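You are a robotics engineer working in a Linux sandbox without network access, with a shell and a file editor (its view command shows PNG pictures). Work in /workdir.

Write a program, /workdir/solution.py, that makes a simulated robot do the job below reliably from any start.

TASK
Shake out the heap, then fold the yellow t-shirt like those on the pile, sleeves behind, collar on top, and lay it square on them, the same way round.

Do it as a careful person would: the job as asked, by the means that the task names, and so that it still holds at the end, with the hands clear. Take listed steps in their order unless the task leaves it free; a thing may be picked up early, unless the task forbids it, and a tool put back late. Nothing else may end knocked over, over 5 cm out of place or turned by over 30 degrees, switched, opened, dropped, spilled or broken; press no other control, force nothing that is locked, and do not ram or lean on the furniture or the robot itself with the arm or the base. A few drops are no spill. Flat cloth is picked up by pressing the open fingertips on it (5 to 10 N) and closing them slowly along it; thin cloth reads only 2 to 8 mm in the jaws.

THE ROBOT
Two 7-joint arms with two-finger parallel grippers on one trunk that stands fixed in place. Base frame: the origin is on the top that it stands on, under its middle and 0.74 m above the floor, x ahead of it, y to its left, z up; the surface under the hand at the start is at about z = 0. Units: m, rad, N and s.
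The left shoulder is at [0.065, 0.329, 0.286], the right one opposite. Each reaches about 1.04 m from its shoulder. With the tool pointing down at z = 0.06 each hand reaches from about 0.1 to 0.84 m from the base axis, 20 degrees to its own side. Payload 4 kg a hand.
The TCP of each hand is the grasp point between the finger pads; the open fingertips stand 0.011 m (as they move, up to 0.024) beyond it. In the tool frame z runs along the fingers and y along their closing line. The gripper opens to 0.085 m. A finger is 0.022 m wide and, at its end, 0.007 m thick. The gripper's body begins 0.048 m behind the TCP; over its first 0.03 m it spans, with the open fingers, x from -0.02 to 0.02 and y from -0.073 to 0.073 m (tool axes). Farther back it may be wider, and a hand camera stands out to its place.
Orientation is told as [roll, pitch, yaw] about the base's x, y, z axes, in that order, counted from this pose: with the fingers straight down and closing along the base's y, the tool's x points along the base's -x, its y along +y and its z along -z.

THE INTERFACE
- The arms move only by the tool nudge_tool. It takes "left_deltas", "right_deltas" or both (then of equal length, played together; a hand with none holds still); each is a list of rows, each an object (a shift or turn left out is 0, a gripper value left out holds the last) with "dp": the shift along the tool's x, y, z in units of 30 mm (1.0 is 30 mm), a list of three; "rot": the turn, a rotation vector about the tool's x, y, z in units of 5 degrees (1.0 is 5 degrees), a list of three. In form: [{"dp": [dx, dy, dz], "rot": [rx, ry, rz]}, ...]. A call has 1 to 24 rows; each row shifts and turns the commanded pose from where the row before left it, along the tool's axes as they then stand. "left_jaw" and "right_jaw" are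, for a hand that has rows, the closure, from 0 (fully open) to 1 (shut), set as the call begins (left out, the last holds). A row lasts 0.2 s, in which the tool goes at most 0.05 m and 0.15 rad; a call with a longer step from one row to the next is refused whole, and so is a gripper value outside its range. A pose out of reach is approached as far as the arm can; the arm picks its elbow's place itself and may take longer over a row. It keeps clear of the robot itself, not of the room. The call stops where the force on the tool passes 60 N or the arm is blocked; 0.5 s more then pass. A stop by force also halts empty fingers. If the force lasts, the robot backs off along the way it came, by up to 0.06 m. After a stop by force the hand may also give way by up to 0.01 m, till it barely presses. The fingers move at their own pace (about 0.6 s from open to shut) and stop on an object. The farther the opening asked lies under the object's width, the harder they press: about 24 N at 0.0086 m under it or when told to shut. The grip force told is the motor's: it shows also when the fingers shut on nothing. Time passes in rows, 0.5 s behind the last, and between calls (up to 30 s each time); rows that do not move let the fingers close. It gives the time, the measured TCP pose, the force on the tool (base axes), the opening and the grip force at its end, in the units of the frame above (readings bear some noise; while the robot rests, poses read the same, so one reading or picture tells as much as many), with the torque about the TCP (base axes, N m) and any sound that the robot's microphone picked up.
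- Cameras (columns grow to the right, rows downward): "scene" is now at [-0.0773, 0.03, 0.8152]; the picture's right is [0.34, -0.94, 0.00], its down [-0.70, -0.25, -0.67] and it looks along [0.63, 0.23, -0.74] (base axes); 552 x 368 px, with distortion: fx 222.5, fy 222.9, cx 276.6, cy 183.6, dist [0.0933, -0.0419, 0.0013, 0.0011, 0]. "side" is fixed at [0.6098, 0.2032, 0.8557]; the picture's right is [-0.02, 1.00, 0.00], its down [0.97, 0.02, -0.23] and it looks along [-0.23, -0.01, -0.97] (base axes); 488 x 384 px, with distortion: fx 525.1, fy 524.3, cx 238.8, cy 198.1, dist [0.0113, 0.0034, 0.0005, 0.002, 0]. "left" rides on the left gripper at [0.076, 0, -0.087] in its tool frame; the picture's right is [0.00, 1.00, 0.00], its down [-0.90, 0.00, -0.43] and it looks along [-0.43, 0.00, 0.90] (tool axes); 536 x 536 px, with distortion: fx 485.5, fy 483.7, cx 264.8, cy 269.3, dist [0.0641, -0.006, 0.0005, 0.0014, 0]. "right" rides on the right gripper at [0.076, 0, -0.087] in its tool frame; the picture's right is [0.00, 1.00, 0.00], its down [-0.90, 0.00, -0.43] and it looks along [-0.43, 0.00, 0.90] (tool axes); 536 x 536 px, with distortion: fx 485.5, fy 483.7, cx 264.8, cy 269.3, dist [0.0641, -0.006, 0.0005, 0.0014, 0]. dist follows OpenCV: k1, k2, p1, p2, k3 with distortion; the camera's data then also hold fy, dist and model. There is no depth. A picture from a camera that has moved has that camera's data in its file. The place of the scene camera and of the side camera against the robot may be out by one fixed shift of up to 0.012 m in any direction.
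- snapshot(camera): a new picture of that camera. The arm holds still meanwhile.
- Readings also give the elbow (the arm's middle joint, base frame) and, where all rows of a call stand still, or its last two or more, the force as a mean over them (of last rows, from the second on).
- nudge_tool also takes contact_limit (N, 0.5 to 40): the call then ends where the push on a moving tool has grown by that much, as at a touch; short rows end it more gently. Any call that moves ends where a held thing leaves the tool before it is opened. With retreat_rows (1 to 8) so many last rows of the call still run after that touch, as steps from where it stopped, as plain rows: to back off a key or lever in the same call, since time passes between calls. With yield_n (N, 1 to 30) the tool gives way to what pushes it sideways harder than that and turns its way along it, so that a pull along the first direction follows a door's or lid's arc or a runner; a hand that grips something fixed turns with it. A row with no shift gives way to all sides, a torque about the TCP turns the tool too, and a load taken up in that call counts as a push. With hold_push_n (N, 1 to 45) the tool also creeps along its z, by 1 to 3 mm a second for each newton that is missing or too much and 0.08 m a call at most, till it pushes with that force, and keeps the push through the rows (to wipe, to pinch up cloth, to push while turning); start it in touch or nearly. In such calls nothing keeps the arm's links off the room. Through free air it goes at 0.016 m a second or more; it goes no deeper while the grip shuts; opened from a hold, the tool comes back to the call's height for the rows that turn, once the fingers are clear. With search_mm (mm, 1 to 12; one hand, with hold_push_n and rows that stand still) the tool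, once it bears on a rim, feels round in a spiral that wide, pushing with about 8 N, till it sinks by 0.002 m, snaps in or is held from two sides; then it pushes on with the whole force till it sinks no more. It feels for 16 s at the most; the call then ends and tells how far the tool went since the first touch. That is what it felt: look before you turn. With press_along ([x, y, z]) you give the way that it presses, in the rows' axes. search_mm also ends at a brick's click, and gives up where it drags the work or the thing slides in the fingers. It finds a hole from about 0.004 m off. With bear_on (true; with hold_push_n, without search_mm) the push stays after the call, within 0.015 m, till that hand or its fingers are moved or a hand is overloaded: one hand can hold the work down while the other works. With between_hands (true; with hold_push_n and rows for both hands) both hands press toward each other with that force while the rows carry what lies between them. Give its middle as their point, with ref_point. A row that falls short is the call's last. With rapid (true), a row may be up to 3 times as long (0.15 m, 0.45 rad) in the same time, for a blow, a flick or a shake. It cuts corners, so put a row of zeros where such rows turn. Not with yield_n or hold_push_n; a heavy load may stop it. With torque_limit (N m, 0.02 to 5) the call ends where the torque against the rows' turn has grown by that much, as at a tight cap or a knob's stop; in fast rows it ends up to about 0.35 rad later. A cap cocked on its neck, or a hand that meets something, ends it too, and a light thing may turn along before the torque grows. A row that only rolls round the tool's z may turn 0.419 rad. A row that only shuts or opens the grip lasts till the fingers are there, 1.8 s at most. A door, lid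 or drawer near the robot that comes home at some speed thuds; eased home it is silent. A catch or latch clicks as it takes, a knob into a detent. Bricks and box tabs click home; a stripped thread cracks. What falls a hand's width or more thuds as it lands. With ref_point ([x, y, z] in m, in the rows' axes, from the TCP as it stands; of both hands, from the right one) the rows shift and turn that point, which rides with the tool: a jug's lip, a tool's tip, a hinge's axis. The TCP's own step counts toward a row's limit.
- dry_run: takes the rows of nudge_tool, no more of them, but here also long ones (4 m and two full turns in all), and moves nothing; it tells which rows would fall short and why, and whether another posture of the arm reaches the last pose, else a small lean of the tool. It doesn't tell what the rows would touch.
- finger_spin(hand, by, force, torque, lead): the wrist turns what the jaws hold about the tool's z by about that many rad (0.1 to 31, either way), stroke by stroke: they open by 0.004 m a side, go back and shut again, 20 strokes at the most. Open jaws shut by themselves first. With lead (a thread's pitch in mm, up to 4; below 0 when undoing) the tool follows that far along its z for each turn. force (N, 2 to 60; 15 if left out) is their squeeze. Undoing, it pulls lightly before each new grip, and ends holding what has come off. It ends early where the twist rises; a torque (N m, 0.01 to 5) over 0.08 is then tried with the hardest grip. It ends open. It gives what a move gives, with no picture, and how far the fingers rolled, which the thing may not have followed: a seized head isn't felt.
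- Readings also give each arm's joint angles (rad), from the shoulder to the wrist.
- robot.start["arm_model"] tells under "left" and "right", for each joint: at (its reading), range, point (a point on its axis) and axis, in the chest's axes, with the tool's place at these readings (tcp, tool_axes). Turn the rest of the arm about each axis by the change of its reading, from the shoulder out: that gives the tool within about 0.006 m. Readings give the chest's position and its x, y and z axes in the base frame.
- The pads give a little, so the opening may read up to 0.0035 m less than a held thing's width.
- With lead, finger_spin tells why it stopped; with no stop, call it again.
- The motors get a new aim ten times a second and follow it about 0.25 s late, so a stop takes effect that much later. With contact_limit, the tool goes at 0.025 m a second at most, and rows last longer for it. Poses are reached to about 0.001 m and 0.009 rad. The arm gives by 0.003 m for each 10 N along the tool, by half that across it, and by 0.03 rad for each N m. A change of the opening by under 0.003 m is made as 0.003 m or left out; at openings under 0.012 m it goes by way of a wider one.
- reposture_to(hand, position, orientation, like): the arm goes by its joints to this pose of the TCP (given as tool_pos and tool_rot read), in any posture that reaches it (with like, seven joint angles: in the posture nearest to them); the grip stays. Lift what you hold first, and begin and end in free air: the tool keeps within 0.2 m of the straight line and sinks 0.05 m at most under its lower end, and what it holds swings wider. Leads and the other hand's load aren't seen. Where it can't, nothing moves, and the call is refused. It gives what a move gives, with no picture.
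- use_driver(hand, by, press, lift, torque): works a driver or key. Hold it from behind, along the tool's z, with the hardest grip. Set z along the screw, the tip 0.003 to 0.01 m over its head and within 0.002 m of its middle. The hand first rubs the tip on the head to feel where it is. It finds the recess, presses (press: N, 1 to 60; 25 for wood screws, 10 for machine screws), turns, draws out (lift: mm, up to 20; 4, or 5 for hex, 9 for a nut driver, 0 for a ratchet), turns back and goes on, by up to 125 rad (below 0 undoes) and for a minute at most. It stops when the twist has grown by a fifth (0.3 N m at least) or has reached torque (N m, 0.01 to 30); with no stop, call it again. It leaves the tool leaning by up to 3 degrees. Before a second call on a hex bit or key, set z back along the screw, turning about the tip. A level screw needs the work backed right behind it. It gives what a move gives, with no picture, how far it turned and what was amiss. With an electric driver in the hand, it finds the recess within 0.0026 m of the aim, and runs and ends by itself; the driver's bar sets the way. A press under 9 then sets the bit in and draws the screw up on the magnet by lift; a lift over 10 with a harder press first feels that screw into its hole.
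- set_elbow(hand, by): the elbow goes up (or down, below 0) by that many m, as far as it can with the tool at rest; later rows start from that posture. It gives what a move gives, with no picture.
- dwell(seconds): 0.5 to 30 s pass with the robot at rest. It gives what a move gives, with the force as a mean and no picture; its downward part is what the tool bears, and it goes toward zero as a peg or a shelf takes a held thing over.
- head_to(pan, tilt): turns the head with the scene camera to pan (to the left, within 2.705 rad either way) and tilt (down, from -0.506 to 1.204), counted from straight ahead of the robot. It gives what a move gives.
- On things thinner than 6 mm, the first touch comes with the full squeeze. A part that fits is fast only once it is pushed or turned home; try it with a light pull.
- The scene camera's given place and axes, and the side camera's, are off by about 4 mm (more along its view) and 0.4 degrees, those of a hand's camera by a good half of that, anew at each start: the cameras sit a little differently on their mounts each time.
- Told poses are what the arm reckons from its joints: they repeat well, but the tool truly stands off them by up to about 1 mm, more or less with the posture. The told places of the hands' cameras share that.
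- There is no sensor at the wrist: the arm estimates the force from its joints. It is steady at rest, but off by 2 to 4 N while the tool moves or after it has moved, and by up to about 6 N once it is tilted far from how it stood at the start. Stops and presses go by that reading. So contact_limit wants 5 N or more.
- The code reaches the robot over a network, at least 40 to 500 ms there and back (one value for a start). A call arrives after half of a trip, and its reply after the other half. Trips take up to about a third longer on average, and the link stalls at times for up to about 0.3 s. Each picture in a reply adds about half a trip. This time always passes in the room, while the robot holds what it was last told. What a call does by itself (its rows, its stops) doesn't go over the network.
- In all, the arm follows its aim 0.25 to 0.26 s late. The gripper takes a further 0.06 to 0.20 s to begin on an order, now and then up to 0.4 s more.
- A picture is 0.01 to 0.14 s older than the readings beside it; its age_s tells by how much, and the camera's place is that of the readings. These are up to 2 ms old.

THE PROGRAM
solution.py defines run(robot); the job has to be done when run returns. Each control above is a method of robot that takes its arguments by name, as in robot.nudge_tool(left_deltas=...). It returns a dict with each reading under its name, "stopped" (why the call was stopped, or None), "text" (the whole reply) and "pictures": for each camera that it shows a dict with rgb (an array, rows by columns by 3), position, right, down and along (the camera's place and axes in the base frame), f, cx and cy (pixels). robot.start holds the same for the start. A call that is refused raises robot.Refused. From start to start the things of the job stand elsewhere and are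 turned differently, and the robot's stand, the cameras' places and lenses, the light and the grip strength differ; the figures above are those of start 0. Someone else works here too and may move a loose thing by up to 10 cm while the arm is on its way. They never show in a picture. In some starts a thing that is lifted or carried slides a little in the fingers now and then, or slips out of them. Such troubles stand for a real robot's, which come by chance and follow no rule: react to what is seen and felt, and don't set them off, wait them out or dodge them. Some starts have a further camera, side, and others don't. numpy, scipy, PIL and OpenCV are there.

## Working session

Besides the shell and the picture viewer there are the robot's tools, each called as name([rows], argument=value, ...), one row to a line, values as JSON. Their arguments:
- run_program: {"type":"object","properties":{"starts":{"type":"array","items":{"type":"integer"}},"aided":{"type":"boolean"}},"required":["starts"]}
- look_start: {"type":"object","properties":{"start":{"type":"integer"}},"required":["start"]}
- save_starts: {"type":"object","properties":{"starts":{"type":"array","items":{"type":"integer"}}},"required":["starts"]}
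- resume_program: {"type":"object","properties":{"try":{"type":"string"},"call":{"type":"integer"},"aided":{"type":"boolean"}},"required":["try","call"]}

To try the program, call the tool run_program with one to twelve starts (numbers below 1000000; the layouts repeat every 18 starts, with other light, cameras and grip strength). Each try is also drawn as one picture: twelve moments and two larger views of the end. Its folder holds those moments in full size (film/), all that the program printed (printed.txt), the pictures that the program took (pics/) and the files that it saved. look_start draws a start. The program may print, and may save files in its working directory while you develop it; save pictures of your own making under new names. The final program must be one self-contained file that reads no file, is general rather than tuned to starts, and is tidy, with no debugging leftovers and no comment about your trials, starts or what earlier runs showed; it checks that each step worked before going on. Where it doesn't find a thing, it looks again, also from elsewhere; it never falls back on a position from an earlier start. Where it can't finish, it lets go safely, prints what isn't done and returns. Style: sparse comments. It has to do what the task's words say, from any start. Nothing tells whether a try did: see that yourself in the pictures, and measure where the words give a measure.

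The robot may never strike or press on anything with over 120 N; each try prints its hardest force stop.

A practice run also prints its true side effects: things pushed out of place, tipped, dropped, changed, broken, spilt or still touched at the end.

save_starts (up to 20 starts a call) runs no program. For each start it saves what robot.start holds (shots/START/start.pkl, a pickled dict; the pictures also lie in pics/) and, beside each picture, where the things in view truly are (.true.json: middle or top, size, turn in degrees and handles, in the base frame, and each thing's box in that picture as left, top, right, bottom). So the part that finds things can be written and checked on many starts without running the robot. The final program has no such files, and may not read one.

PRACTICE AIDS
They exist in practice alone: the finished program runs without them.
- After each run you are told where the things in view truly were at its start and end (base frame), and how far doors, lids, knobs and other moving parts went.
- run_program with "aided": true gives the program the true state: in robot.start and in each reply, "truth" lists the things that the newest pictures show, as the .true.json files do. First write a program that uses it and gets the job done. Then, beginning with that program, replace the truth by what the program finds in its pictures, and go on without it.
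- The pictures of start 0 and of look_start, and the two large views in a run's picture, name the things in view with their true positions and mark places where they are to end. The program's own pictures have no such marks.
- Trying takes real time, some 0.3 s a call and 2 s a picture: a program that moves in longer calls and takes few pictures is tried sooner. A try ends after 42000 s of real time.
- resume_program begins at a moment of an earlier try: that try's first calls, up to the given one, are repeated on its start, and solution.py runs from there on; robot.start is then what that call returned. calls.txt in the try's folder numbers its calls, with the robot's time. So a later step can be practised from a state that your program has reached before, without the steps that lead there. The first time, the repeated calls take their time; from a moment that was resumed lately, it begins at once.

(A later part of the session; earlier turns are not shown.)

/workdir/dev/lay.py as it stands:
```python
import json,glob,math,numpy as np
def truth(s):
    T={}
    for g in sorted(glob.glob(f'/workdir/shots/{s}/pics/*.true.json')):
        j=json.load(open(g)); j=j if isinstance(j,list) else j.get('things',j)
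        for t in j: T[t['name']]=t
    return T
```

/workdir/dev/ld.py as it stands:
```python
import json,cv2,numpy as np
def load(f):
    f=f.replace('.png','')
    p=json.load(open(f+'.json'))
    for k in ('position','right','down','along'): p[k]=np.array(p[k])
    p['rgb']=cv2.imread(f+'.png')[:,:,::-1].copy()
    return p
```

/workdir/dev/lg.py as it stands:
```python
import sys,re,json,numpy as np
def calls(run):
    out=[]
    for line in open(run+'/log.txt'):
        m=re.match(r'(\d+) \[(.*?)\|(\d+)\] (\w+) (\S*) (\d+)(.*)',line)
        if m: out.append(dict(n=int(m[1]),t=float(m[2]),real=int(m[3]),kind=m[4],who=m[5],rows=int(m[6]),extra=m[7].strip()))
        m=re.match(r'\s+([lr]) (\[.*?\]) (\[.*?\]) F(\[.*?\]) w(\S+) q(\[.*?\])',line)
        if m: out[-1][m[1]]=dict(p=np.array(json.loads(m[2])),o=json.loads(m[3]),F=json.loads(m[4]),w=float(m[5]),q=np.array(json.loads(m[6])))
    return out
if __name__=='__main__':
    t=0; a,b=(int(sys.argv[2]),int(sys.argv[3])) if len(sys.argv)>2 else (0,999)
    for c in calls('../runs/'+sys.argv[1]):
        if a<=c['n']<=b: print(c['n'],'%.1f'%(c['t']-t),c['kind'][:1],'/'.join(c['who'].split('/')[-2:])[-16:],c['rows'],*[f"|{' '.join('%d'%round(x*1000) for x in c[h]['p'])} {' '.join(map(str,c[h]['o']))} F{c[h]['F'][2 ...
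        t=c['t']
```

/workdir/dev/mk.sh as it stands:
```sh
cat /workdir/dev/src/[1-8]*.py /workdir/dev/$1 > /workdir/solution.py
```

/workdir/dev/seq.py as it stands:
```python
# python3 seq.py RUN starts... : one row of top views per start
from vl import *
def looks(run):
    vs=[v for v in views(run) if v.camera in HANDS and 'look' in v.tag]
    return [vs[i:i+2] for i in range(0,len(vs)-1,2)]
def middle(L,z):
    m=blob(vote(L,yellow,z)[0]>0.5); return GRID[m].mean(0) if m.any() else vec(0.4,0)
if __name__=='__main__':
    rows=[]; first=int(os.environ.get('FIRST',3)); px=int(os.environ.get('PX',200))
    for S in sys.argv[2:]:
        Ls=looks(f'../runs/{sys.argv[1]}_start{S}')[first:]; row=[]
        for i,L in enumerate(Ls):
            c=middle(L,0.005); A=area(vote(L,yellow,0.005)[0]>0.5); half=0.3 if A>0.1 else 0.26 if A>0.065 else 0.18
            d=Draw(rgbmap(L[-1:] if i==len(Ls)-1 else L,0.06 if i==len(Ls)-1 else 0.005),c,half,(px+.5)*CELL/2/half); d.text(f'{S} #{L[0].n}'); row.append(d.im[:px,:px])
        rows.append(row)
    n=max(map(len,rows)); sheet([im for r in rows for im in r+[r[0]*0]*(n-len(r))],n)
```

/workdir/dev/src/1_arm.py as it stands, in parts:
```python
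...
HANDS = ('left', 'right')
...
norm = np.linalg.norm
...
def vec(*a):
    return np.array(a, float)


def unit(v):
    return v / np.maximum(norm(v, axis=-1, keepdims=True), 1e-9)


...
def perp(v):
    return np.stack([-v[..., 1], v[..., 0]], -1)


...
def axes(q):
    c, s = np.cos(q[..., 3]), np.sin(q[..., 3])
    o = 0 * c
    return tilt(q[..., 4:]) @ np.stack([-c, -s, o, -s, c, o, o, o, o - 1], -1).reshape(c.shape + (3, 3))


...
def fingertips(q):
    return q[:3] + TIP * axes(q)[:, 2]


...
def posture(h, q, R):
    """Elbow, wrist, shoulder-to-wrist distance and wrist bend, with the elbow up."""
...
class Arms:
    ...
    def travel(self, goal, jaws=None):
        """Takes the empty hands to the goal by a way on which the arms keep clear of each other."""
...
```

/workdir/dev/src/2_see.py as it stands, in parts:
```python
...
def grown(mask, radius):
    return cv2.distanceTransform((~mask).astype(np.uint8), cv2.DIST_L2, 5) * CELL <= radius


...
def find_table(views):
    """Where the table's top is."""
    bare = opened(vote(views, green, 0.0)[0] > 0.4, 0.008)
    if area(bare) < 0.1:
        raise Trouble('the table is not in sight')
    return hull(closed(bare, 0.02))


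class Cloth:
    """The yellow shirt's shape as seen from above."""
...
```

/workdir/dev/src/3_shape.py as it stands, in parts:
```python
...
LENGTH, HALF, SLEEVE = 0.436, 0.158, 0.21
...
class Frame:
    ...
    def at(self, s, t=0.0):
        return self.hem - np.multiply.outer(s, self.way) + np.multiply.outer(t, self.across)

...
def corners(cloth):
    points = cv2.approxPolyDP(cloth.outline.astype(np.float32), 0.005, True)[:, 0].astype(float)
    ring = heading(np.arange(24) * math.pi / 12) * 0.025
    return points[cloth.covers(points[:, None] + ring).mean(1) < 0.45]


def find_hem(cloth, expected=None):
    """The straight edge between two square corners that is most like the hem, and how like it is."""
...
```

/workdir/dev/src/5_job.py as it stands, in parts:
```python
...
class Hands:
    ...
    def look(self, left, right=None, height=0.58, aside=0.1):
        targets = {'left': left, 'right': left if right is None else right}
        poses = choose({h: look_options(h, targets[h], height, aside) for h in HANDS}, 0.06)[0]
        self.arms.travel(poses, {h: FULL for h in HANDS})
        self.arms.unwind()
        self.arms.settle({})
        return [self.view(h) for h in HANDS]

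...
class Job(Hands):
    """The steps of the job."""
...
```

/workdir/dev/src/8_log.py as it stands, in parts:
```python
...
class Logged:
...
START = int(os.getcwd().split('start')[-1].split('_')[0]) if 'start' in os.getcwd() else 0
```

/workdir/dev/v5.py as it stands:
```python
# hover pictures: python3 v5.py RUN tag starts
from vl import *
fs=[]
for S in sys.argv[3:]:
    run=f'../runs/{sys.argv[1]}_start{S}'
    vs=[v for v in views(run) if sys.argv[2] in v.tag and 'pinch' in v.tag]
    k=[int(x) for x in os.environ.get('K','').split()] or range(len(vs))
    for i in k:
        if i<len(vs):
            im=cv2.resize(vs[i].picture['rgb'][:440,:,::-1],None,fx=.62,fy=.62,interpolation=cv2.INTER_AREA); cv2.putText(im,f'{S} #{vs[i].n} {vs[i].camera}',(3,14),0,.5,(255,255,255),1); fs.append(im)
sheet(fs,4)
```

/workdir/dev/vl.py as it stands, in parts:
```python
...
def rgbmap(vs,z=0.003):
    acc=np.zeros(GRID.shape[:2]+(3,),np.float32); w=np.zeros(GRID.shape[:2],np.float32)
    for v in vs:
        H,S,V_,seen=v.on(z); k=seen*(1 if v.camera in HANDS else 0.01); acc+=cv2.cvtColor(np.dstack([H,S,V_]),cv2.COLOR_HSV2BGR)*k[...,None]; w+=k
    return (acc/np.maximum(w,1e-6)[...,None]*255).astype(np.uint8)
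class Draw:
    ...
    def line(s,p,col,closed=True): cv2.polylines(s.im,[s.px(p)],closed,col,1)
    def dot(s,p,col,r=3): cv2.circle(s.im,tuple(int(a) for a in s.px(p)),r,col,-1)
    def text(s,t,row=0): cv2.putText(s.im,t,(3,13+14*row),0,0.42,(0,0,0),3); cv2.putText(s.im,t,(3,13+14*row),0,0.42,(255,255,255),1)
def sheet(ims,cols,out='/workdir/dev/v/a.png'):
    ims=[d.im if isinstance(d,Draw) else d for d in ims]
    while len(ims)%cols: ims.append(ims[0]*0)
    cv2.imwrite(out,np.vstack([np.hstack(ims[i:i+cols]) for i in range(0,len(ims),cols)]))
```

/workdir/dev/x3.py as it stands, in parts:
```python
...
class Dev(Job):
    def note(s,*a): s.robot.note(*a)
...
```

View /workdir/dev/v/a.png

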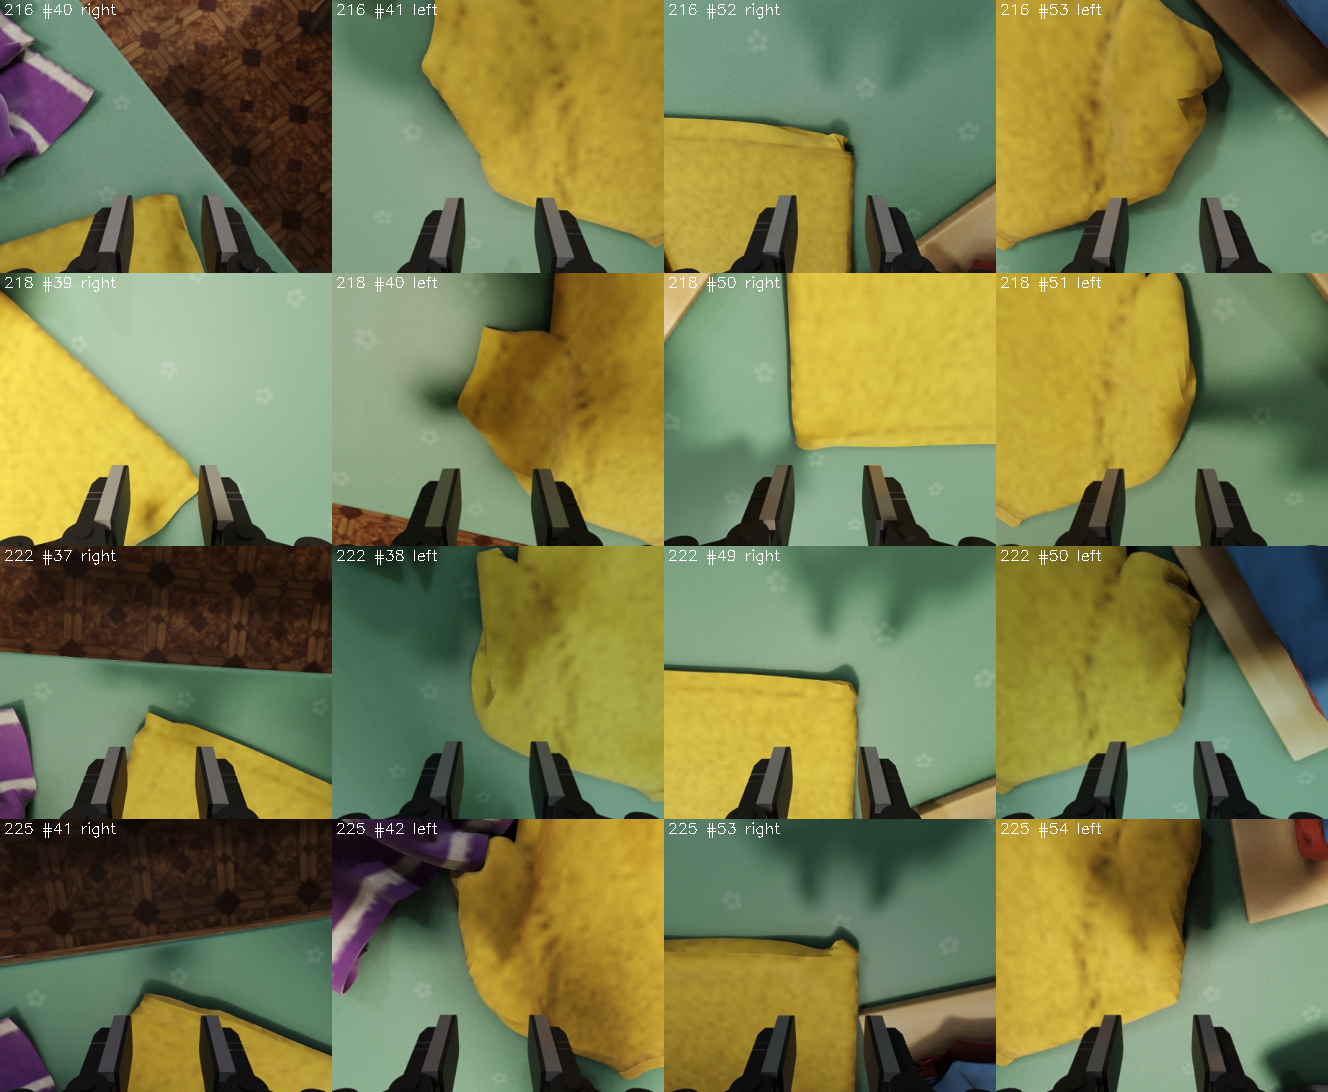

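```bash
cd /workdir/dev; cat > t2.py <<'E'
from vl import *
from lg import calls
import pickle,kin
for S in (216,218,222,225,219,221,228,230):
    C=calls(f'../runs/009_start{S}')
    i=[k for k,c in enumerate(C) if 'fold_across/fold_over' in c['who']][0]
    a,b,c=C[i-1],C[i],C[i+1]; out=[]
    for h in 'lr':
        q0,q1,q2=[np.r_[x[h]['p'],np.radians(x[h]['o'])] for x in (a,b,c)]
        way=unit(fingertips(q1)[:2]-fingertips(q0)[:2])
        out.append('%s lean %.0f side %.0f tipz %.0f w %.1f travel %.0f'%(h,np.degrees(q1[4:]@way),np.degrees(q1[4:]@perp(way)),fingertips(q1)[2]*1e3,b[h]['w']*1e3,norm(fingertips(q1)[:2]-fingertips(q0)[:2])*1e3))
    print(S,*out,sep=' | ')
st=pickle.load(open('/workdir/shots/0/start.pkl','rb'))
arm={h[0]:kin.Arm(st['arm_model'][h],np.array(st['chest position'])) for h in HANDS}
np.set_printoptions(precision=3,suppress=True)
rows=[]
for run in glob.glob('../runs/00[89]_start*'):
    for c in calls(run):
        for h in 'lr':
            if h not in c: continue
            P=arm[h].fk(c[h]['q'])[2]; pts=np.r_[np.linspace(P[1],P[3],20),np.linspace(P[3],P[5],20)]
            k=np.argmin(norm(pts[:,:2]-(-0.05,0),axis=1)); rows.append((norm(pts[k,:2]-(-0.05,0)),run[-8:],c['n'],h,pts[k],P[3],'BODY' in c['extra'].upper()))
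for r in sorted(rows,key=lambda r:r[0])[:24]: print('%.3f'%r[0],*r[1:])
print(st['arm_model']['right'])
E
python3 t2.py
```

```text
216 | l lean -16 side -6 tipz 21 w 3.2 travel 374 | r lean -25 side 12 tipz 18 w 4.4 travel 373
218 | l lean 3 side 2 tipz 18 w 2.7 travel 366 | r lean -38 side 8 tipz 24 w 3.2 travel 374
222 | l lean -10 side -5 tipz 19 w 3.1 travel 357 | r lean -24 side 12 tipz 21 w 3.1 travel 372
225 | l lean -14 side -4 tipz 24 w 4.9 travel 358 | r lean -27 side 13 tipz 23 w 4.9 travel 366
219 | l lean -23 side -11 tipz 23 w 3.3 travel 369 | r lean -30 side 9 tipz 20 w 3.9 travel 369
221 | l lean -21 side -9 tipz 23 w 2.4 travel 373 | r lean -26 side 13 tipz 19 w 3.6 travel 380
228 | l lean -15 side -4 tipz 22 w 2.0 travel 361 | r lean -27 side 14 tipz 21 w 3.2 travel 376
230 | l lean -23 side -10 tipz 23 w 2.7 travel 362 | r lean -33 side 15 tipz 27 w 3.4 travel 367
0.040 _start61 47 l [-0.031  0.035  0.572] [-0.031  0.035  0.572] False
0.046 start228 18 r [-0.005 -0.012  0.552] [-0.009 -0.023  0.565] False
0.054 start220 90 r [-0.006 -0.031  0.566] [-0.011 -0.038  0.58 ] False
0.054 _start61 46 l [ 0.003 -0.008  0.53 ] [ 0.003 -0.008  0.53 ] False
0.056 start216 19 r [ 0.003 -0.018  0.562] [ 0.003 -0.018  0.562] False
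0.056 _start43 47 l [0.006 0.004 0.547] [0.006 0.004 0.547] False
0.057 _start43 48 l [-0.037  0.055  0.59 ] [-0.037  0.055  0.59 ] False
0.057 start219 17 r [-0.005 -0.035  0.552] [-0.021 -0.056  0.594] False
0.071 start216 20 r [ 0.02  -0.006  0.558] [ 0.013 -0.055  0.601] False
0.073 start228 19 r [ 0.022 -0.012  0.563] [ 0.014 -0.061  0.606] False
0.075 start220 75 r [ 0.007 -0.049  0.594] [ 0.007 -0.049  0.594] False
0.077 start225 47 l [-0.005  0.062  0.604] [-0.005  0.062  0.604] False
0.077 start222 16 r [ 0.025 -0.018  0.566] [ 0.025 -0.018  0.566] False
0.081 start221 21 r [ 0.03  -0.016  0.564] [ 0.023 -0.064  0.609] False
0.086 start230 20 r [ 0.036 -0.007  0.56 ] [ 0.03  -0.056  0.604] False
0.086 start221 20 r [ 0.032 -0.025  0.575] [ 0.032 -0.025  0.575] False
0.090 start230 19 r [ 0.038 -0.019  0.569] [ 0.038 -0.019  0.569] False
0.090 start221 87 l [-0.022  0.086  0.594] [-0.116  0.117  0.604] False
0.094 _start65 48 l [0.031 0.047 0.596] [0.031 0.047 0.596] False
0.096 _start46 22 r [ 0.045 -0.012  0.555] [ 0.042 -0.031  0.581] False
0.096 _start83 48 l [0.044 0.022 0.572] [0.044 0.022 0.572] False
0.096 start224 19 r [0.046 0.008 0.535] [0.046 0.008 0.535] True
0.096 start224 20 r [0.046 0.008 0.535] [0.046 0.008 0.535] True
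0.096 start224 21 r [0.046 0.008 0.535] [0.046 0.008 0.535] True
{'at': [0.80146, 0.38589, -0.00681, 1.48789, 0.00471, 1.26973, 2.33385], 'range': [[-3.05433, 3.05433], [-2.19911, 2.19911], [-3.05433, 3.05433], [0.03491, 2.53073], [-3.05433, 3.05433], [-2.04204, 2.04204], [-3.05433, 3.05433]], 'point': [[0.06, -0.33, -0.1283], [0.0639, -0.3337, 0.0], [0.1235, -0.2813, 0.1949], [0.174, -0.22, 0.3899], [0.3068, -0.0717, 0.3277], [0.3765, 0.0015, 0.2961], [0.3764, 0.0012, 0.1286]], 'axis': [[0.0, 0.0, 1.0], [-0.7184, 0.6957, 0.0], [-0.2618, -0.2704, -0.9265], [-0.7227, 0.6912, 0.0025], [-0.6591, -0.6903, 0.2984], [-0.7237, 0.6901, -0.002], [-0.0002, 0.0027, 1.0]], 'slides': [False, False, False, False, False, False, False], 'tcp': [0.3764, 0.0008, -0.0134], 'tool_axes': [[-1.0, -0.0013, -0.0002], [-0.0013, 1.0, -0.0027], [0.0002, -0.0027, -1.0]]}
```

```bash
cd /workdir/dev; cat > t3.py <<'E'
from seq import *
ims=[]
for S,ks in [x.split(':') for x in sys.argv[1:]]:
    Ls=looks(f'../runs/{S}'); top=find_table(Ls[0])
    for k in ks.split(','):
        L=Ls[int(k)]; C=Cloth(L,grown(top,0.03)); hem,score=find_hem(C)
        d=Draw(rgbmap(L),C.middle,0.3,1.15); d.line(C.outline,(255,0,0))
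        for p in corners(C): d.dot(p,(0,0,255))
        if hem: d.line(hem.at(vec(.15,0,0,.15),vec(1,1,-1,-1)*HALF),(0,255,0),False)
        d.text('%s #%d %.2f'%(S[-3:],L[0].n,score)); ims.append(d)
sheet(ims,4)
E
python3 t3.py 009_start220:2,3,4,5,6,7 009_start230:2 009_start225:2
```

```text
(no output)
```

View /workdir/dev/v/a.png

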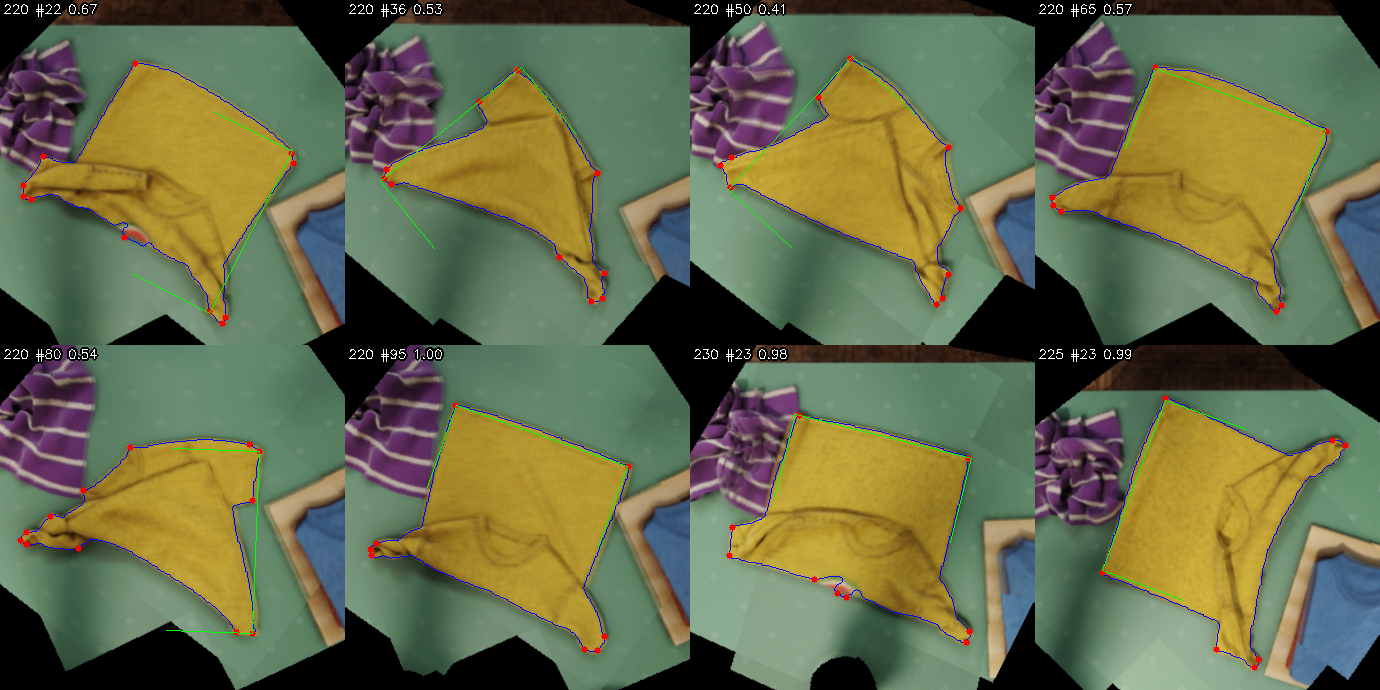

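```bash
cd /workdir/dev; cat > c2.py <<'E'
def run(robot):
    robot=Logged(robot); g=Job(robot); a=g.arms
    def P(x,y,z,yaw,lx=0,ly=0): return vec(x,y,z,*np.radians([yaw,lx,ly]))
    def lift():
        for h in HANDS:
            try: a.last=robot.set_elbow(hand=h,by=0.3)
            except robot.Refused as e: robot.note('refused',e)
        robot.note(a.last['left_elbow'],a.last['right_elbow'],[posture(h,a.aim[h],axes(a.aim[h]))[0].round(3) for h in HANDS])
    sets=[[(P(.62,.03,.2,228,-7,7),P(.55,-.08,.2,-295,-7,9)),(P(.194,-.09,.284,250,0,-7),P(.179,-.221,.281,-273,-20,-14))],
          [(P(.53,.2,.378,175),P(.488,-.197,.375,-166)),(P(.534,.092,.379,101,0,-7),P(.135,.025,.376,-240,0,-7))],
          [(P(.35,.37,.2,214,-5,-11),P(.213,.34,.2,-163,7,-4)),(P(.25,.25,.49,160),P(.15,-.02,.49,-200))]][START%3]
    for l,r in sets:
        g.look(vec(0.5,0.05))
        robot.note('go')
        try: a.travel({'left':l,'right':r})
        except Trouble as e: robot.note(e)
        robot.note(a.last['left_elbow'],a.last['right_elbow'])
        lift(); lift()
E
sh mk.sh c2.py
```

```text
(no output)
```

run_program(starts=[216,217,218], aided=true)

```text
start 216: the program ran to its end; ended at 35 s after 19 calls; force stops 0; side effects: none; picture: runs/010_start216/film.png
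truly, at the start (base frame, m): yellow t-shirt middle [0.596, 0.237, 0.032], its own corners (two of the hem, then the upper outer ends) [[0.518, 0.221, 0.001], [0.588, 0.239, 0.001], [0.659, 0.146, 0.001], [0.53, 0.305, 0.001]], the middle of its top edge [0.682, 0.226, 0.005], 21% lying open; folded blue t-shirt middle [0.349, -0.025, 0.041], turned -63.0 degrees; folded red t-shirt middle [0.352, -0.033, 0.02], turned -65.0 degrees; purple towel middle [0.598, 0.524, 0.016], its own corners [[0.53, 0.397, 0.001], [0.693, 0.419, 0.012], [0.653, 0.626, 0.001], [0.509, 0.628, 0.001]], 29% lying open; washing board middle [0.351, -0.028, 0.005], turned -64.0 degrees
truly, at the end (base frame, m): yellow t-shirt middle [0.596, 0.237, 0.032], its own corners (two of the hem, then the upper outer ends) [[0.518, 0.221, 0.001], [0.588, 0.239, 0.001], [0.659, 0.146, 0.001], [0.53, 0.305, 0.001]], the middle of its top edge [0.682, 0.226, 0.005], 21% lying open; folded blue t-shirt middle [0.349, -0.025, 0.041], turned -63.0 degrees; folded red t-shirt middle [0.352, -0.033, 0.02], turned -65.0 degrees; washing board middle [0.351, -0.028, 0.005], turned -64.0 degrees

start 217: the program ran to its end; ended at 29 s after 18 calls; force stops 0; side effects: none; picture: runs/010_start217/film.png
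truly, at the start (base frame, m): yellow t-shirt middle [0.505, 0.145, 0.032], its own corners (two of the hem, then the upper outer ends) [[0.46, 0.21, 0.001], [0.505, 0.152, 0.001], [0.447, 0.051, 0.001], [0.542, 0.232, 0.001]], the middle of its top edge [0.53, 0.061, 0.005], 20% lying open; folded blue t-shirt middle [0.195, 0.133, 0.041], turned -115.0 degrees; folded red t-shirt middle [0.195, 0.128, 0.02], turned -116.0 degrees; washing board middle [0.194, 0.131, 0.005], turned -116.0 degrees
truly, at the end (base frame, m): yellow t-shirt middle [0.505, 0.145, 0.032], its own corners (two of the hem, then the upper outer ends) [[0.46, 0.21, 0.001], [0.505, 0.152, 0.001], [0.447, 0.051, 0.001], [0.542, 0.232, 0.001]], the middle of its top edge [0.53, 0.061, 0.005], 20% lying open; folded blue t-shirt middle [0.195, 0.133, 0.041], turned -115.0 degrees; folded red t-shirt middle [0.195, 0.128, 0.02], turned -116.0 degrees; washing board middle [0.194, 0.131, 0.005], turned -116.0 degrees

start 218: the program ran to its end; ended at 34 s after 18 calls; force stops 0; side effects: none; picture: runs/010_start218/film.png
truly, at the start (base frame, m): yellow t-shirt middle [0.589, -0.22, 0.032], its own corners (two of the hem, then the upper outer ends) [[0.577, -0.142, 0.001], [0.591, -0.213, 0.001], [0.495, -0.279, 0.001], [0.66, -0.158, 0.001]], the middle of its top edge [0.574, -0.306, 0.005], 21% lying open; folded blue t-shirt middle [0.296, -0.019, 0.041], turned 156.0 degrees; folded red t-shirt middle [0.295, -0.017, 0.02], turned 154.0 degrees; washing board middle [0.293, -0.018, 0.005], turned 155.0 degrees
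truly, at the end (base frame, m): yellow t-shirt middle [0.589, -0.22, 0.032], its own corners (two of the hem, then the upper outer ends) [[0.577, -0.142, 0.001], [0.591, -0.213, 0.001], [0.495, -0.279, 0.001], [0.66, -0.158, 0.001]], the middle of its top edge [0.574, -0.306, 0.005], 21% lying open
```

```bash
cd /workdir/runs; for s in 216 217 218; do grep -v "snap\|truth" 010_start$s/log.txt | sed 's/F\[[^]]*\] w[0-9.]* //' | awk '/^# go/{p=1} /look/{p=0} p' | cut -c1-220; echo; done
```

```text
# go
5 [9.6|26] nudge travel 8
      l [0.6205, 0.0309, 0.2008] [228, -7, 7] q[0.56, 1.09, 0.28, 0.4, -0.19, 1.83, -1.29]
      r [0.5501, -0.0806, 0.2005] [-295, -7, 9] q[0.89, 0.91, 1.17, 1.25, -0.95, 1.62, -1.83]
# [0.3798, 0.135, 0.4779] [0.2789, -0.0748, 0.54]
6 [10.6|30] set_e lift 0 left hand out of reach, approached as far as the arm can: row 1
      l [0.6204, 0.0309, 0.2004] [228, -7, 7] q[0.56, 1.09, 0.28, 0.41, -0.19, 1.82, -1.28]
      r [0.5501, -0.0808, 0.2006] [-295, -7, 9] q[0.89, 0.91, 1.17, 1.25, -0.94, 1.62, -1.83]
7 [13.1|35] set_e lift 0 right hand out of reach, approached as far as the arm can: row 1
      l [0.6203, 0.031, 0.2005] [228, -7, 7] q[0.56, 1.09, 0.28, 0.41, -0.19, 1.82, -1.28]
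      r [0.5501, -0.0806, 0.2008] [-295, -7, 9] q[0.54, 0.7, 0.33, 1.23, -0.4, 1.34, -2.17]
# [0.3789, 0.136, 0.4789] [0.2969, -0.1951, 0.6061] [array([0.385, 0.146, 0.481]), array([ 0.312, -0.234,  0.609])]
8 [14.0|38] set_e lift 0 left hand out of reach, approached as far as the arm can: row 1
      l [0.6203, 0.0312, 0.2003] [228, -7, 7] q[0.56, 1.09, 0.28, 0.41, -0.19, 1.82, -1.28]
      r [0.5501, -0.0807, 0.2006] [-295, -7, 9] q[0.54, 0.7, 0.33, 1.23, -0.4, 1.34, -2.17]
9 [15.0|41] set_e lift 0 right hand out of reach, approached as far as the arm can: row 1
      l [0.6203, 0.0312, 0.2005] [228, -7, 7] q[0.56, 1.09, 0.28, 0.41, -0.19, 1.82, -1.28]
      r [0.5501, -0.0807, 0.2006] [-295, -7, 9] q[0.54, 0.7, 0.33, 1.23, -0.4, 1.34, -2.17]
# [0.3789, 0.136, 0.4789] [0.2969, -0.1951, 0.6061] [array([0.385, 0.146, 0.481]), array([ 0.312, -0.234,  0.609])]
# go
15 [30.6|89] nudge travel 8
      l [0.1937, -0.0887, 0.2834] [250, 0, -7] q[2.04, 0.4, 1.15, 1.67, -0.45, 1.23, -2.03]
      r [0.1795, -0.2228, 0.28] [-273, -20, -14] q[0.68, 0.02, 0.0, 2.03, -0.02, 1.52, -2.3]
# [-0.008, 0.176, 0.672] [0.069, -0.3291, 0.707]
16 [32.4|94] set_e lift 0 left hand out of reach, approached as far as the arm can: row 1
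      l [0.194, -0.0887, 0.2832] [250, 0, -7] q[1.75, 0.29, 0.69, 1.66, -0.26, 1.16, -2.22]
      r [0.1809, -0.2221, 0.2797] [-273, -20, -14] q[0.68, 0.02, 0.0, 2.03, -0.02, 1.51, -2.29]
17 [33.4|98] set_e lift 0 right hand out of reach, approached as far as the arm can: row 1
      l [0.1938, -0.0887, 0.2831] [250, 0, -7] q[1.75, 0.29, 0.69, 1.66, -0.26, 1.16, -2.22]
      r [0.1809, -0.2221, 0.2796] [-273, -20, -14] q[0.68, 0.02, 0.0, 2.03, -0.02, 1.52, -2.29]
# [0.044, 0.208, 0.6881] [0.0699, -0.3289, 0.7069] [array([0.096, 0.228, 0.693]), array([ 0.068, -0.324,  0.707])]
18 [34.4|101] set_e lift 0 left hand out of reach, approached as far as the arm can: row 1
      l [0.1938, -0.0887, 0.2831] [250, 0, -7] q[1.75, 0.29, 0.69, 1.66, -0.26, 1.16, -2.22]
      r [0.1809, -0.2221, 0.2796] [-273, -20, -14] q[0.68, 0.02, 0.0, 2.03, -0.02, 1.52, -2.29]
19 [35.4|103] set_e lift 0 right hand out of reach, approached as far as the arm can: row 1
      l [0.1938, -0.0887, 0.2831] [250, 0, -7] q[1.75, 0.29, 0.69, 1.66, -0.26, 1.16, -2.22]
      r [0.1809, -0.2221, 0.2796] [-273, -20, -14] q[0.68, 0.02, 0.0, 2.03, -0.02, 1.52, -2.29]
# [0.044, 0.208, 0.6881] [0.0699, -0.3289, 0.7069] [array([0.096, 0.228, 0.693]), array([ 0.068, -0.324,  0.707])]

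# go
6 [16.2|45] nudge travel 3
      l [0.5292, 0.2002, 0.3779] [175, 0, 0] q[0.29, 0.42, 0.04, 1.09, -0.02, 1.63, -0.17]
      r [0.4877, -0.1966, 0.3753] [-166, 0, 0] q[0.39, 0.32, 0.14, 1.25, -0.04, 1.57, -0.02]
# [0.227, 0.286, 0.669] [0.185, -0.2841, 0.685]
7 [17.1|48] set_e lift 0 left hand out of reach, approached as far as the arm can: row 1
      l [0.5292, 0.2002, 0.3781] [175, 0, 0] q[0.29, 0.42, 0.04, 1.09, -0.02, 1.63, -0.17]
      r [0.4877, -0.1966, 0.3753] [-166, 0, 0] q[0.39, 0.32, 0.14, 1.25, -0.04, 1.57, -0.02]
8 [17.9|50] set_e lift 0 right hand out of reach, approached as far as the arm can: row 1
      l [0.5292, 0.2002, 0.378] [175, 0, 0] q[0.29, 0.42, 0.04, 1.09, -0.02, 1.63, -0.17]
      r [0.4877, -0.1966, 0.3754] [-166, 0, 0] q[0.39, 0.32, 0.14, 1.25, -0.04, 1.57, -0.02]
# [0.227, 0.286, 0.669] [0.185, -0.2841, 0.685] [array([0.228, 0.284, 0.669]), array([ 0.188, -0.29 ,  0.685])]
9 [18.7|53] set_e lift 0 left hand out of reach, approached as far as the arm can: row 1
      l [0.5292, 0.2002, 0.378] [175, 0, 0] q[0.29, 0.42, 0.04, 1.09, -0.02, 1.63, -0.17]
      r [0.4877, -0.1966, 0.3753] [-166, 0, 0] q[0.39, 0.32, 0.14, 1.25, -0.04, 1.57, -0.02]
10 [19.6|55] set_e lift 0 right hand out of reach, approached as far as the arm can: row 1
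      l [0.5292, 0.2001, 0.378] [175, 0, 0] q[0.29, 0.42, 0.04, 1.09, -0.02, 1.63, -0.17]
      r [0.4877, -0.1966, 0.3753] [-166, 0, 0] q[0.39, 0.32, 0.14, 1.25, -0.04, 1.57, -0.02]
# [0.227, 0.286, 0.669] [0.185, -0.2841, 0.685] [array([0.228, 0.284, 0.669]), array([ 0.188, -0.29 ,  0.685])]
# go
14 [25.5|75] nudge travel 6
      l [0.5336, 0.0913, 0.3789] [101, 0, -7] q[0.28, 0.51, -0.22, 0.97, -0.01, 1.62, 0.91]
      r [0.1355, 0.0256, 0.3738] [-240, 0, -7] q[2.11, 0.27, 0.99, 1.44, -0.17, 1.66, -2.18]
# [0.258, 0.2779, 0.653] [0.0059, -0.224, 0.6891]
15 [26.4|77] set_e lift 0 left hand out of reach, approached as far as the arm can: row 1
      l [0.5336, 0.0914, 0.379] [101, 0, -7] q[0.28, 0.51, -0.22, 0.97, -0.01, 1.62, 0.91]
      r [0.1356, 0.0256, 0.3739] [-240, 0, -7] q[2.11, 0.27, 0.99, 1.44, -0.17, 1.66, -2.18]
16 [27.7|81] set_e lift 0 right hand out of reach, approached as far as the arm can: row 1
      l [0.5335, 0.0914, 0.379] [101, 0, -7] q[0.28, 0.51, -0.22, 0.97, -0.01, 1.62, 0.91]
      r [0.1357, 0.0256, 0.3741] [-240, 0, -7] q[1.92, 0.23, 0.71, 1.43, -0.1, 1.65, -2.27]
# [0.258, 0.2779, 0.653] [0.032, -0.2331, 0.6939] [array([0.246, 0.251, 0.655]), array([ 0.076, -0.245,  0.698])]
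17 [28.6|83] set_e lift 0 left hand out of reach, approached as far as the arm can: row 1
      l [0.5336, 0.0914, 0.3789] [101, 0, -7] q[0.28, 0.51, -0.22, 0.97, -0.01, 1.62, 0.91]
      r [0.1356, 0.0256, 0.3739] [-240, 0, -7] q[1.92, 0.23, 0.71, 1.44, -0.1, 1.65, -2.27]
18 [29.4|86] set_e lift 0 right hand out of reach, approached as far as the arm can: row 1
      l [0.5335, 0.0914, 0.3789] [101, 0, -7] q[0.28, 0.51, -0.22, 0.97, -0.01, 1.62, 0.91]
      r [0.1356, 0.0256, 0.3739] [-240, 0, -7] q[1.92, 0.23, 0.71, 1.44, -0.1, 1.65, -2.27]
# [0.258, 0.2779, 0.653] [0.032, -0.2331, 0.6939] [array([0.246, 0.251, 0.655]), array([ 0.076, -0.245,  0.698])]

# go
5 [13.6|39] nudge travel 6
      l [0.3498, 0.3709, 0.2011] [214, -5, -11] q[-1.13, 0.39, -1.07, 2.01, 0.18, 1.05, -0.62]
      r [0.2127, 0.3392, 0.1992] [-163, 7, -4] q[1.4, 1.23, -0.02, 0.1, 0.16, 1.87, -1.07]
# [0.1171, 0.4719, 0.6778] [0.131, 0.06, 0.428]
6 [14.6|43] set_e lift 0 left hand out of reach, approached as far as the arm can: row 1
      l [0.3499, 0.3709, 0.2015] [214, -5, -11] q[-1.13, 0.38, -1.07, 2.01, 0.18, 1.05, -0.62]
      r [0.2129, 0.3391, 0.1991] [-163, 7, -4] q[1.4, 1.23, -0.02, 0.1, 0.16, 1.87, -1.07]
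7 [15.6|45] set_e lift 0 right hand out of reach, approached as far as the arm can: row 1
      l [0.3499, 0.3709, 0.2014] [214, -5, -11] q[-1.13, 0.38, -1.07, 2.01, 0.18, 1.05, -0.62]
      r [0.2129, 0.3391, 0.1991] [-163, 7, -4] q[1.4, 1.23, -0.02, 0.1, 0.16, 1.87, -1.07]
# [0.1171, 0.4719, 0.6778] [0.1311, 0.0589, 0.4279] [array([0.143, 0.356, 0.698]), array([0.125, 0.06 , 0.43 ])]
8 [16.6|49] set_e lift 0 left hand out of reach, approached as far as the arm can: row 1
      l [0.3499, 0.3709, 0.2014] [214, -5, -11] q[-1.13, 0.38, -1.07, 2.01, 0.18, 1.05, -0.62]
      r [0.2129, 0.3391, 0.1991] [-163, 7, -4] q[1.4, 1.23, -0.02, 0.1, 0.16, 1.87, -1.07]
9 [17.6|53] set_e lift 0 right hand out of reach, approached as far as the arm can: row 1
      l [0.3499, 0.3709, 0.2014] [214, -5, -11] q[-1.13, 0.38, -1.07, 2.01, 0.18, 1.05, -0.62]
      r [0.2129, 0.3391, 0.1991] [-163, 7, -4] q[1.4, 1.23, -0.02, 0.1, 0.16, 1.87, -1.07]
# [0.1171, 0.4719, 0.6778] [0.1311, 0.0589, 0.4279] [array([0.143, 0.356, 0.698]), array([0.125, 0.06 , 0.43 ])]
# go
14 [30.2|92] nudge travel 4
      l [0.2491, 0.2511, 0.4894] [160, 0, 0] q[0.1, -0.22, -0.19, 1.46, -0.04, 1.9, 0.05]
      r [0.1493, -0.0191, 0.4916] [-200, 0, 0] q[1.46, 0.06, 0.19, 1.21, -0.01, 1.88, -1.62]
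# [-0.0339, 0.3449, 0.696] [0.068, -0.3059, 0.7059]
15 [31.2|95] set_e lift 0 left hand out of reach, approached as far as the arm can: row 1
      l [0.25, 0.2506, 0.4894] [160, 0, 0] q[0.1, -0.22, -0.19, 1.45, -0.04, 1.9, 0.05]
      r [0.1501, -0.019, 0.4912] [-200, 0, 0] q[1.46, 0.06, 0.19, 1.21, -0.01, 1.88, -1.62]
16 [32.2|98] set_e lift 0 right hand out of reach, approached as far as the arm can: row 1
      l [0.2499, 0.2506, 0.4895] [160, 0, 0] q[0.1, -0.22, -0.19, 1.45, -0.04, 1.9, 0.05]
      r [0.15, -0.0191, 0.4913] [-200, 0, 0] q[1.46, 0.06, 0.19, 1.21, -0.01, 1.88, -1.62]
# [-0.032, 0.3448, 0.6961] [0.068, -0.3049, 0.706] [array([-0.024,  0.365,  0.697]), array([ 0.066, -0.308,  0.706])]
17 [33.3|102] set_e lift 0 left hand out of reach, approached as far as the arm can: row 1
      l [0.2499, 0.2506, 0.4895] [160, 0, 0] q[0.1, -0.22, -0.19, 1.45, -0.04, 1.9, 0.05]
      r [0.1501, -0.0191, 0.4913] [-200, 0, 0] q[1.46, 0.06, 0.19, 1.21, -0.01, 1.88, -1.62]
18 [34.3|105] set_e lift 0 right hand out of reach, approached as far as the arm can: row 1
      l [0.2499, 0.2506, 0.4895] [160, 0, 0] q[0.1, -0.22, -0.19, 1.45, -0.04, 1.9, 0.05]
      r [0.15, -0.0191, 0.4913] [-200, 0, 0] q[1.46, 0.06, 0.19, 1.21, -0.01, 1.88, -1.62]
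# [-0.032, 0.3448, 0.6961] [0.068, -0.3049, 0.706] [array([-0.024,  0.365,  0.697]), array([ 0.066, -0.308,  0.706])]
```

```bash
cd /workdir/dev; python3 v5.py 009 fold_across 232 218 225 221 222 228
```

```text
(no output)
```

View /workdir/dev/v/a.png

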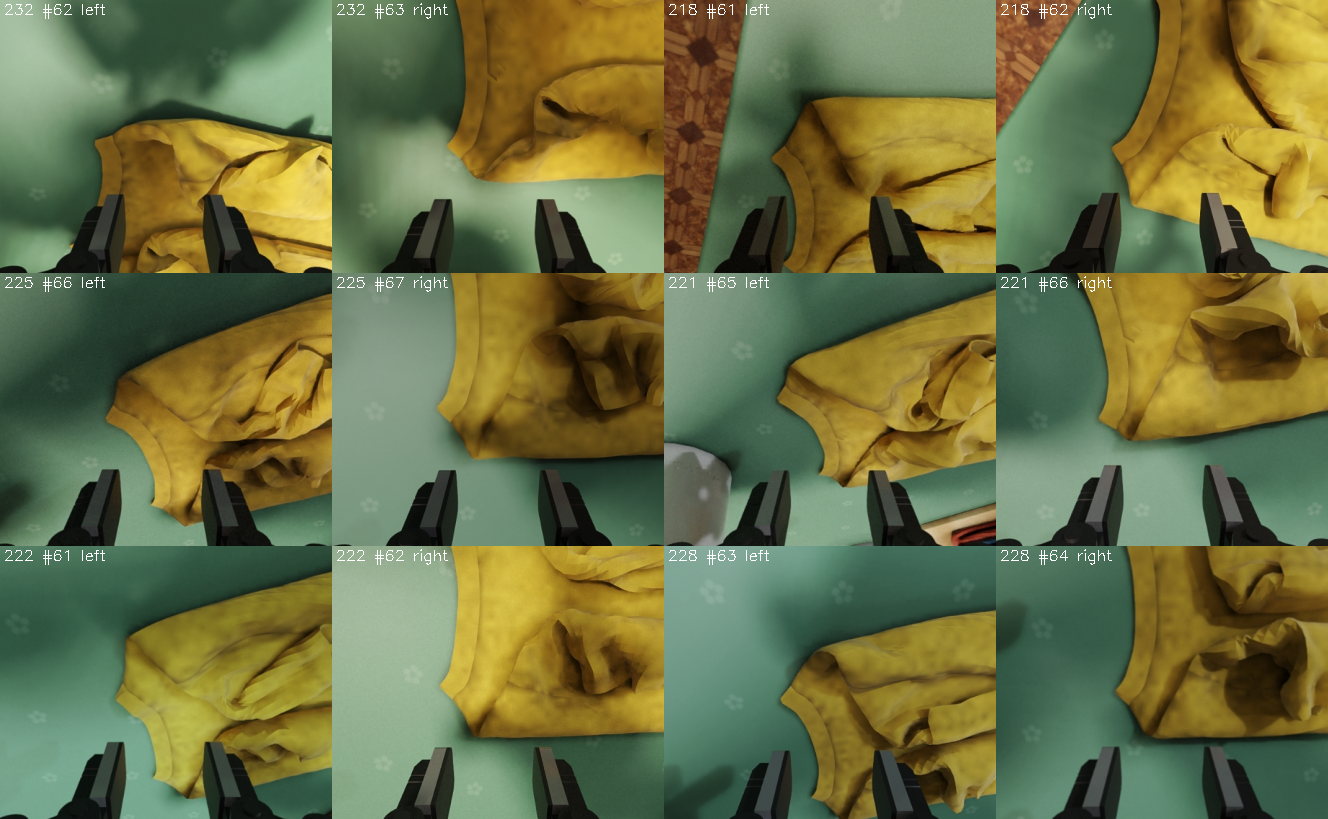

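```bash
cd /workdir/runs; for s in 216 218 219 221 222 225 228 230 232; do echo -n "$s: "; grep truth 009_start$s/log.txt | awk '{gsub(/[],]/,"",$4); printf "%s/%s ",$4,$NF}'; echo; done; for s in 46 65; do echo -n "$s: "; grep truth 008_start$s/log.txt | awk '{gsub(/[],]/,"",$4); printf "%s/%s ",$4,$NF}'; echo; done; grep truth 009_start222/log.txt | cut -c1-200
```

```text
216: 0.032/0.111 0.007/0.031 0.005/0.034 0.007/0.034 0.008/0.041 0.015/0.04 0.184/0.299 0.184/0.299 0.184/0.299 0.068/0.097 
218: 0.032/0.111 0.007/0.032 0.005/0.029 0.006/0.033 0.008/0.039 0.015/0.043 0.177/0.284 0.177/0.284 0.177/0.284 0.067/0.096 
219: 0.032/0.111 0.008/0.04 0.004/0.031 0.006/0.033 0.009/0.053 0.015/0.05 0.191/0.302 0.191/0.302 0.191/0.302 0.069/0.1 
221: 0.032/0.111 0.008/0.037 0.005/0.035 0.007/0.043 0.009/0.048 0.016/0.055 0.178/0.31 0.178/0.31 0.07/0.103 
222: 0.032/0.111 0.005/0.032 0.005/0.029 0.007/0.035 0.008/0.033 0.014/0.042 0.18/0.279 0.18/0.28 0.18/0.28 0.067/0.092 
225: 0.032/0.111 0.009/0.044 0.005/0.031 0.007/0.045 0.008/0.045 0.014/0.038 0.119/0.281 0.119/0.281 0.054/0.091 
228: 0.032/0.111 0.007/0.042 0.005/0.034 0.008/0.034 0.009/0.04 0.017/0.054 0.168/0.281 0.168/0.281 0.168/0.281 0.068/0.096 
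230: 0.032/0.111 0.007/0.04 0.005/0.033 0.008/0.036 0.009/0.036 0.016/0.063 0.185/0.306 0.185/0.306 0.186/0.307 0.068/0.096 
232: 0.032/0.111 0.009/0.041 0.005/0.032 0.007/0.037 0.009/0.041 0.018/0.073 0.159/0.311 0.159/0.311 0.159/0.311 0.065/0.102 
46: 0.032/0.111 0.007/0.04 0.005/0.03 0.007/0.039 0.008/0.039 0.014/0.038 0.184/0.296 0.067/0.109 0.066/0.092 
65: 0.032/0.111 0.007/0.032 0.005/0.036 0.007/0.039 0.008/0.038 0.013/0.037 0.172/0.297 0.065/0.105 0.065/0.085 
   truth [0.563, 0.059, 0.032] [[0.484, 0.054, 0.001], [0.556, 0.063, 0.001], [0.613, -0.039, 0.001], [0.507, 0.136, 0.001]] [0.647, 0.037, 0.005] 0.21 0.111
   truth [0.234, 0.369, 0.005] [[0.395, 0.548, -0.004], [0.427, 0.231, 0.002], [0.142, 0.143, 0.001], [0.177, 0.555, -0.026]] [0.281, 0.343, 0.014] 0.64 0.032
   truth [0.43, 0.06, 0.005] [[0.695, 0.133, 0.008], [0.582, -0.164, 0.01], [0.278, -0.052, 0.001], [0.413, 0.25, 0.001]] [0.243, 0.128, 0.002] 0.94 0.029
   truth [0.425, 0.035, 0.007] [[0.66, 0.017, 0.035], [0.584, -0.166, 0.009], [0.279, -0.052, 0.001], [0.374, 0.124, 0.024]] [0.251, 0.132, 0.002] 0.73 0.035
   truth [0.435, 0.058, 0.008] [[0.65, -0.007, 0.018], [0.627, -0.059, 0.015], [0.306, 0.058, 0.015], [0.375, 0.125, 0.023]] [0.251, 0.133, 0.002] 0.52 0.033
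   truth [0.555, 0.011, 0.014] [[0.648, -0.009, 0.015], [0.625, -0.057, 0.013], [0.561, -0.055, 0.009], [0.58, 0.016, 0.015]] [0.654, -0.036, 0.016] 0.26 0.042
   truth [0.219, -0.247, 0.18] [[0.247, -0.236, 0.254], [0.249, -0.275, 0.257], [0.231, -0.301, 0.218], [0.231, -0.231, 0.181]] [0.261, -0.25, 0.257] 0.1 0.279
   truth [0.22, -0.247, 0.18] [[0.247, -0.235, 0.255], [0.25, -0.275, 0.257], [0.231, -0.301, 0.218], [0.231, -0.231, 0.181]] [0.261, -0.249, 0.257] 0.1 0.28
   truth [0.221, -0.246, 0.18] [[0.247, -0.235, 0.255], [0.25, -0.275, 0.257], [0.231, -0.301, 0.218], [0.232, -0.231, 0.181]] [0.261, -0.249, 0.257] 0.1 0.28
   truth [0.326, -0.222, 0.067] [[0.411, -0.196, 0.069], [0.423, -0.234, 0.065], [0.372, -0.268, 0.062], [0.337, -0.209, 0.064]] [0.426, -0.208, 0.055] 0.25 0.092
```

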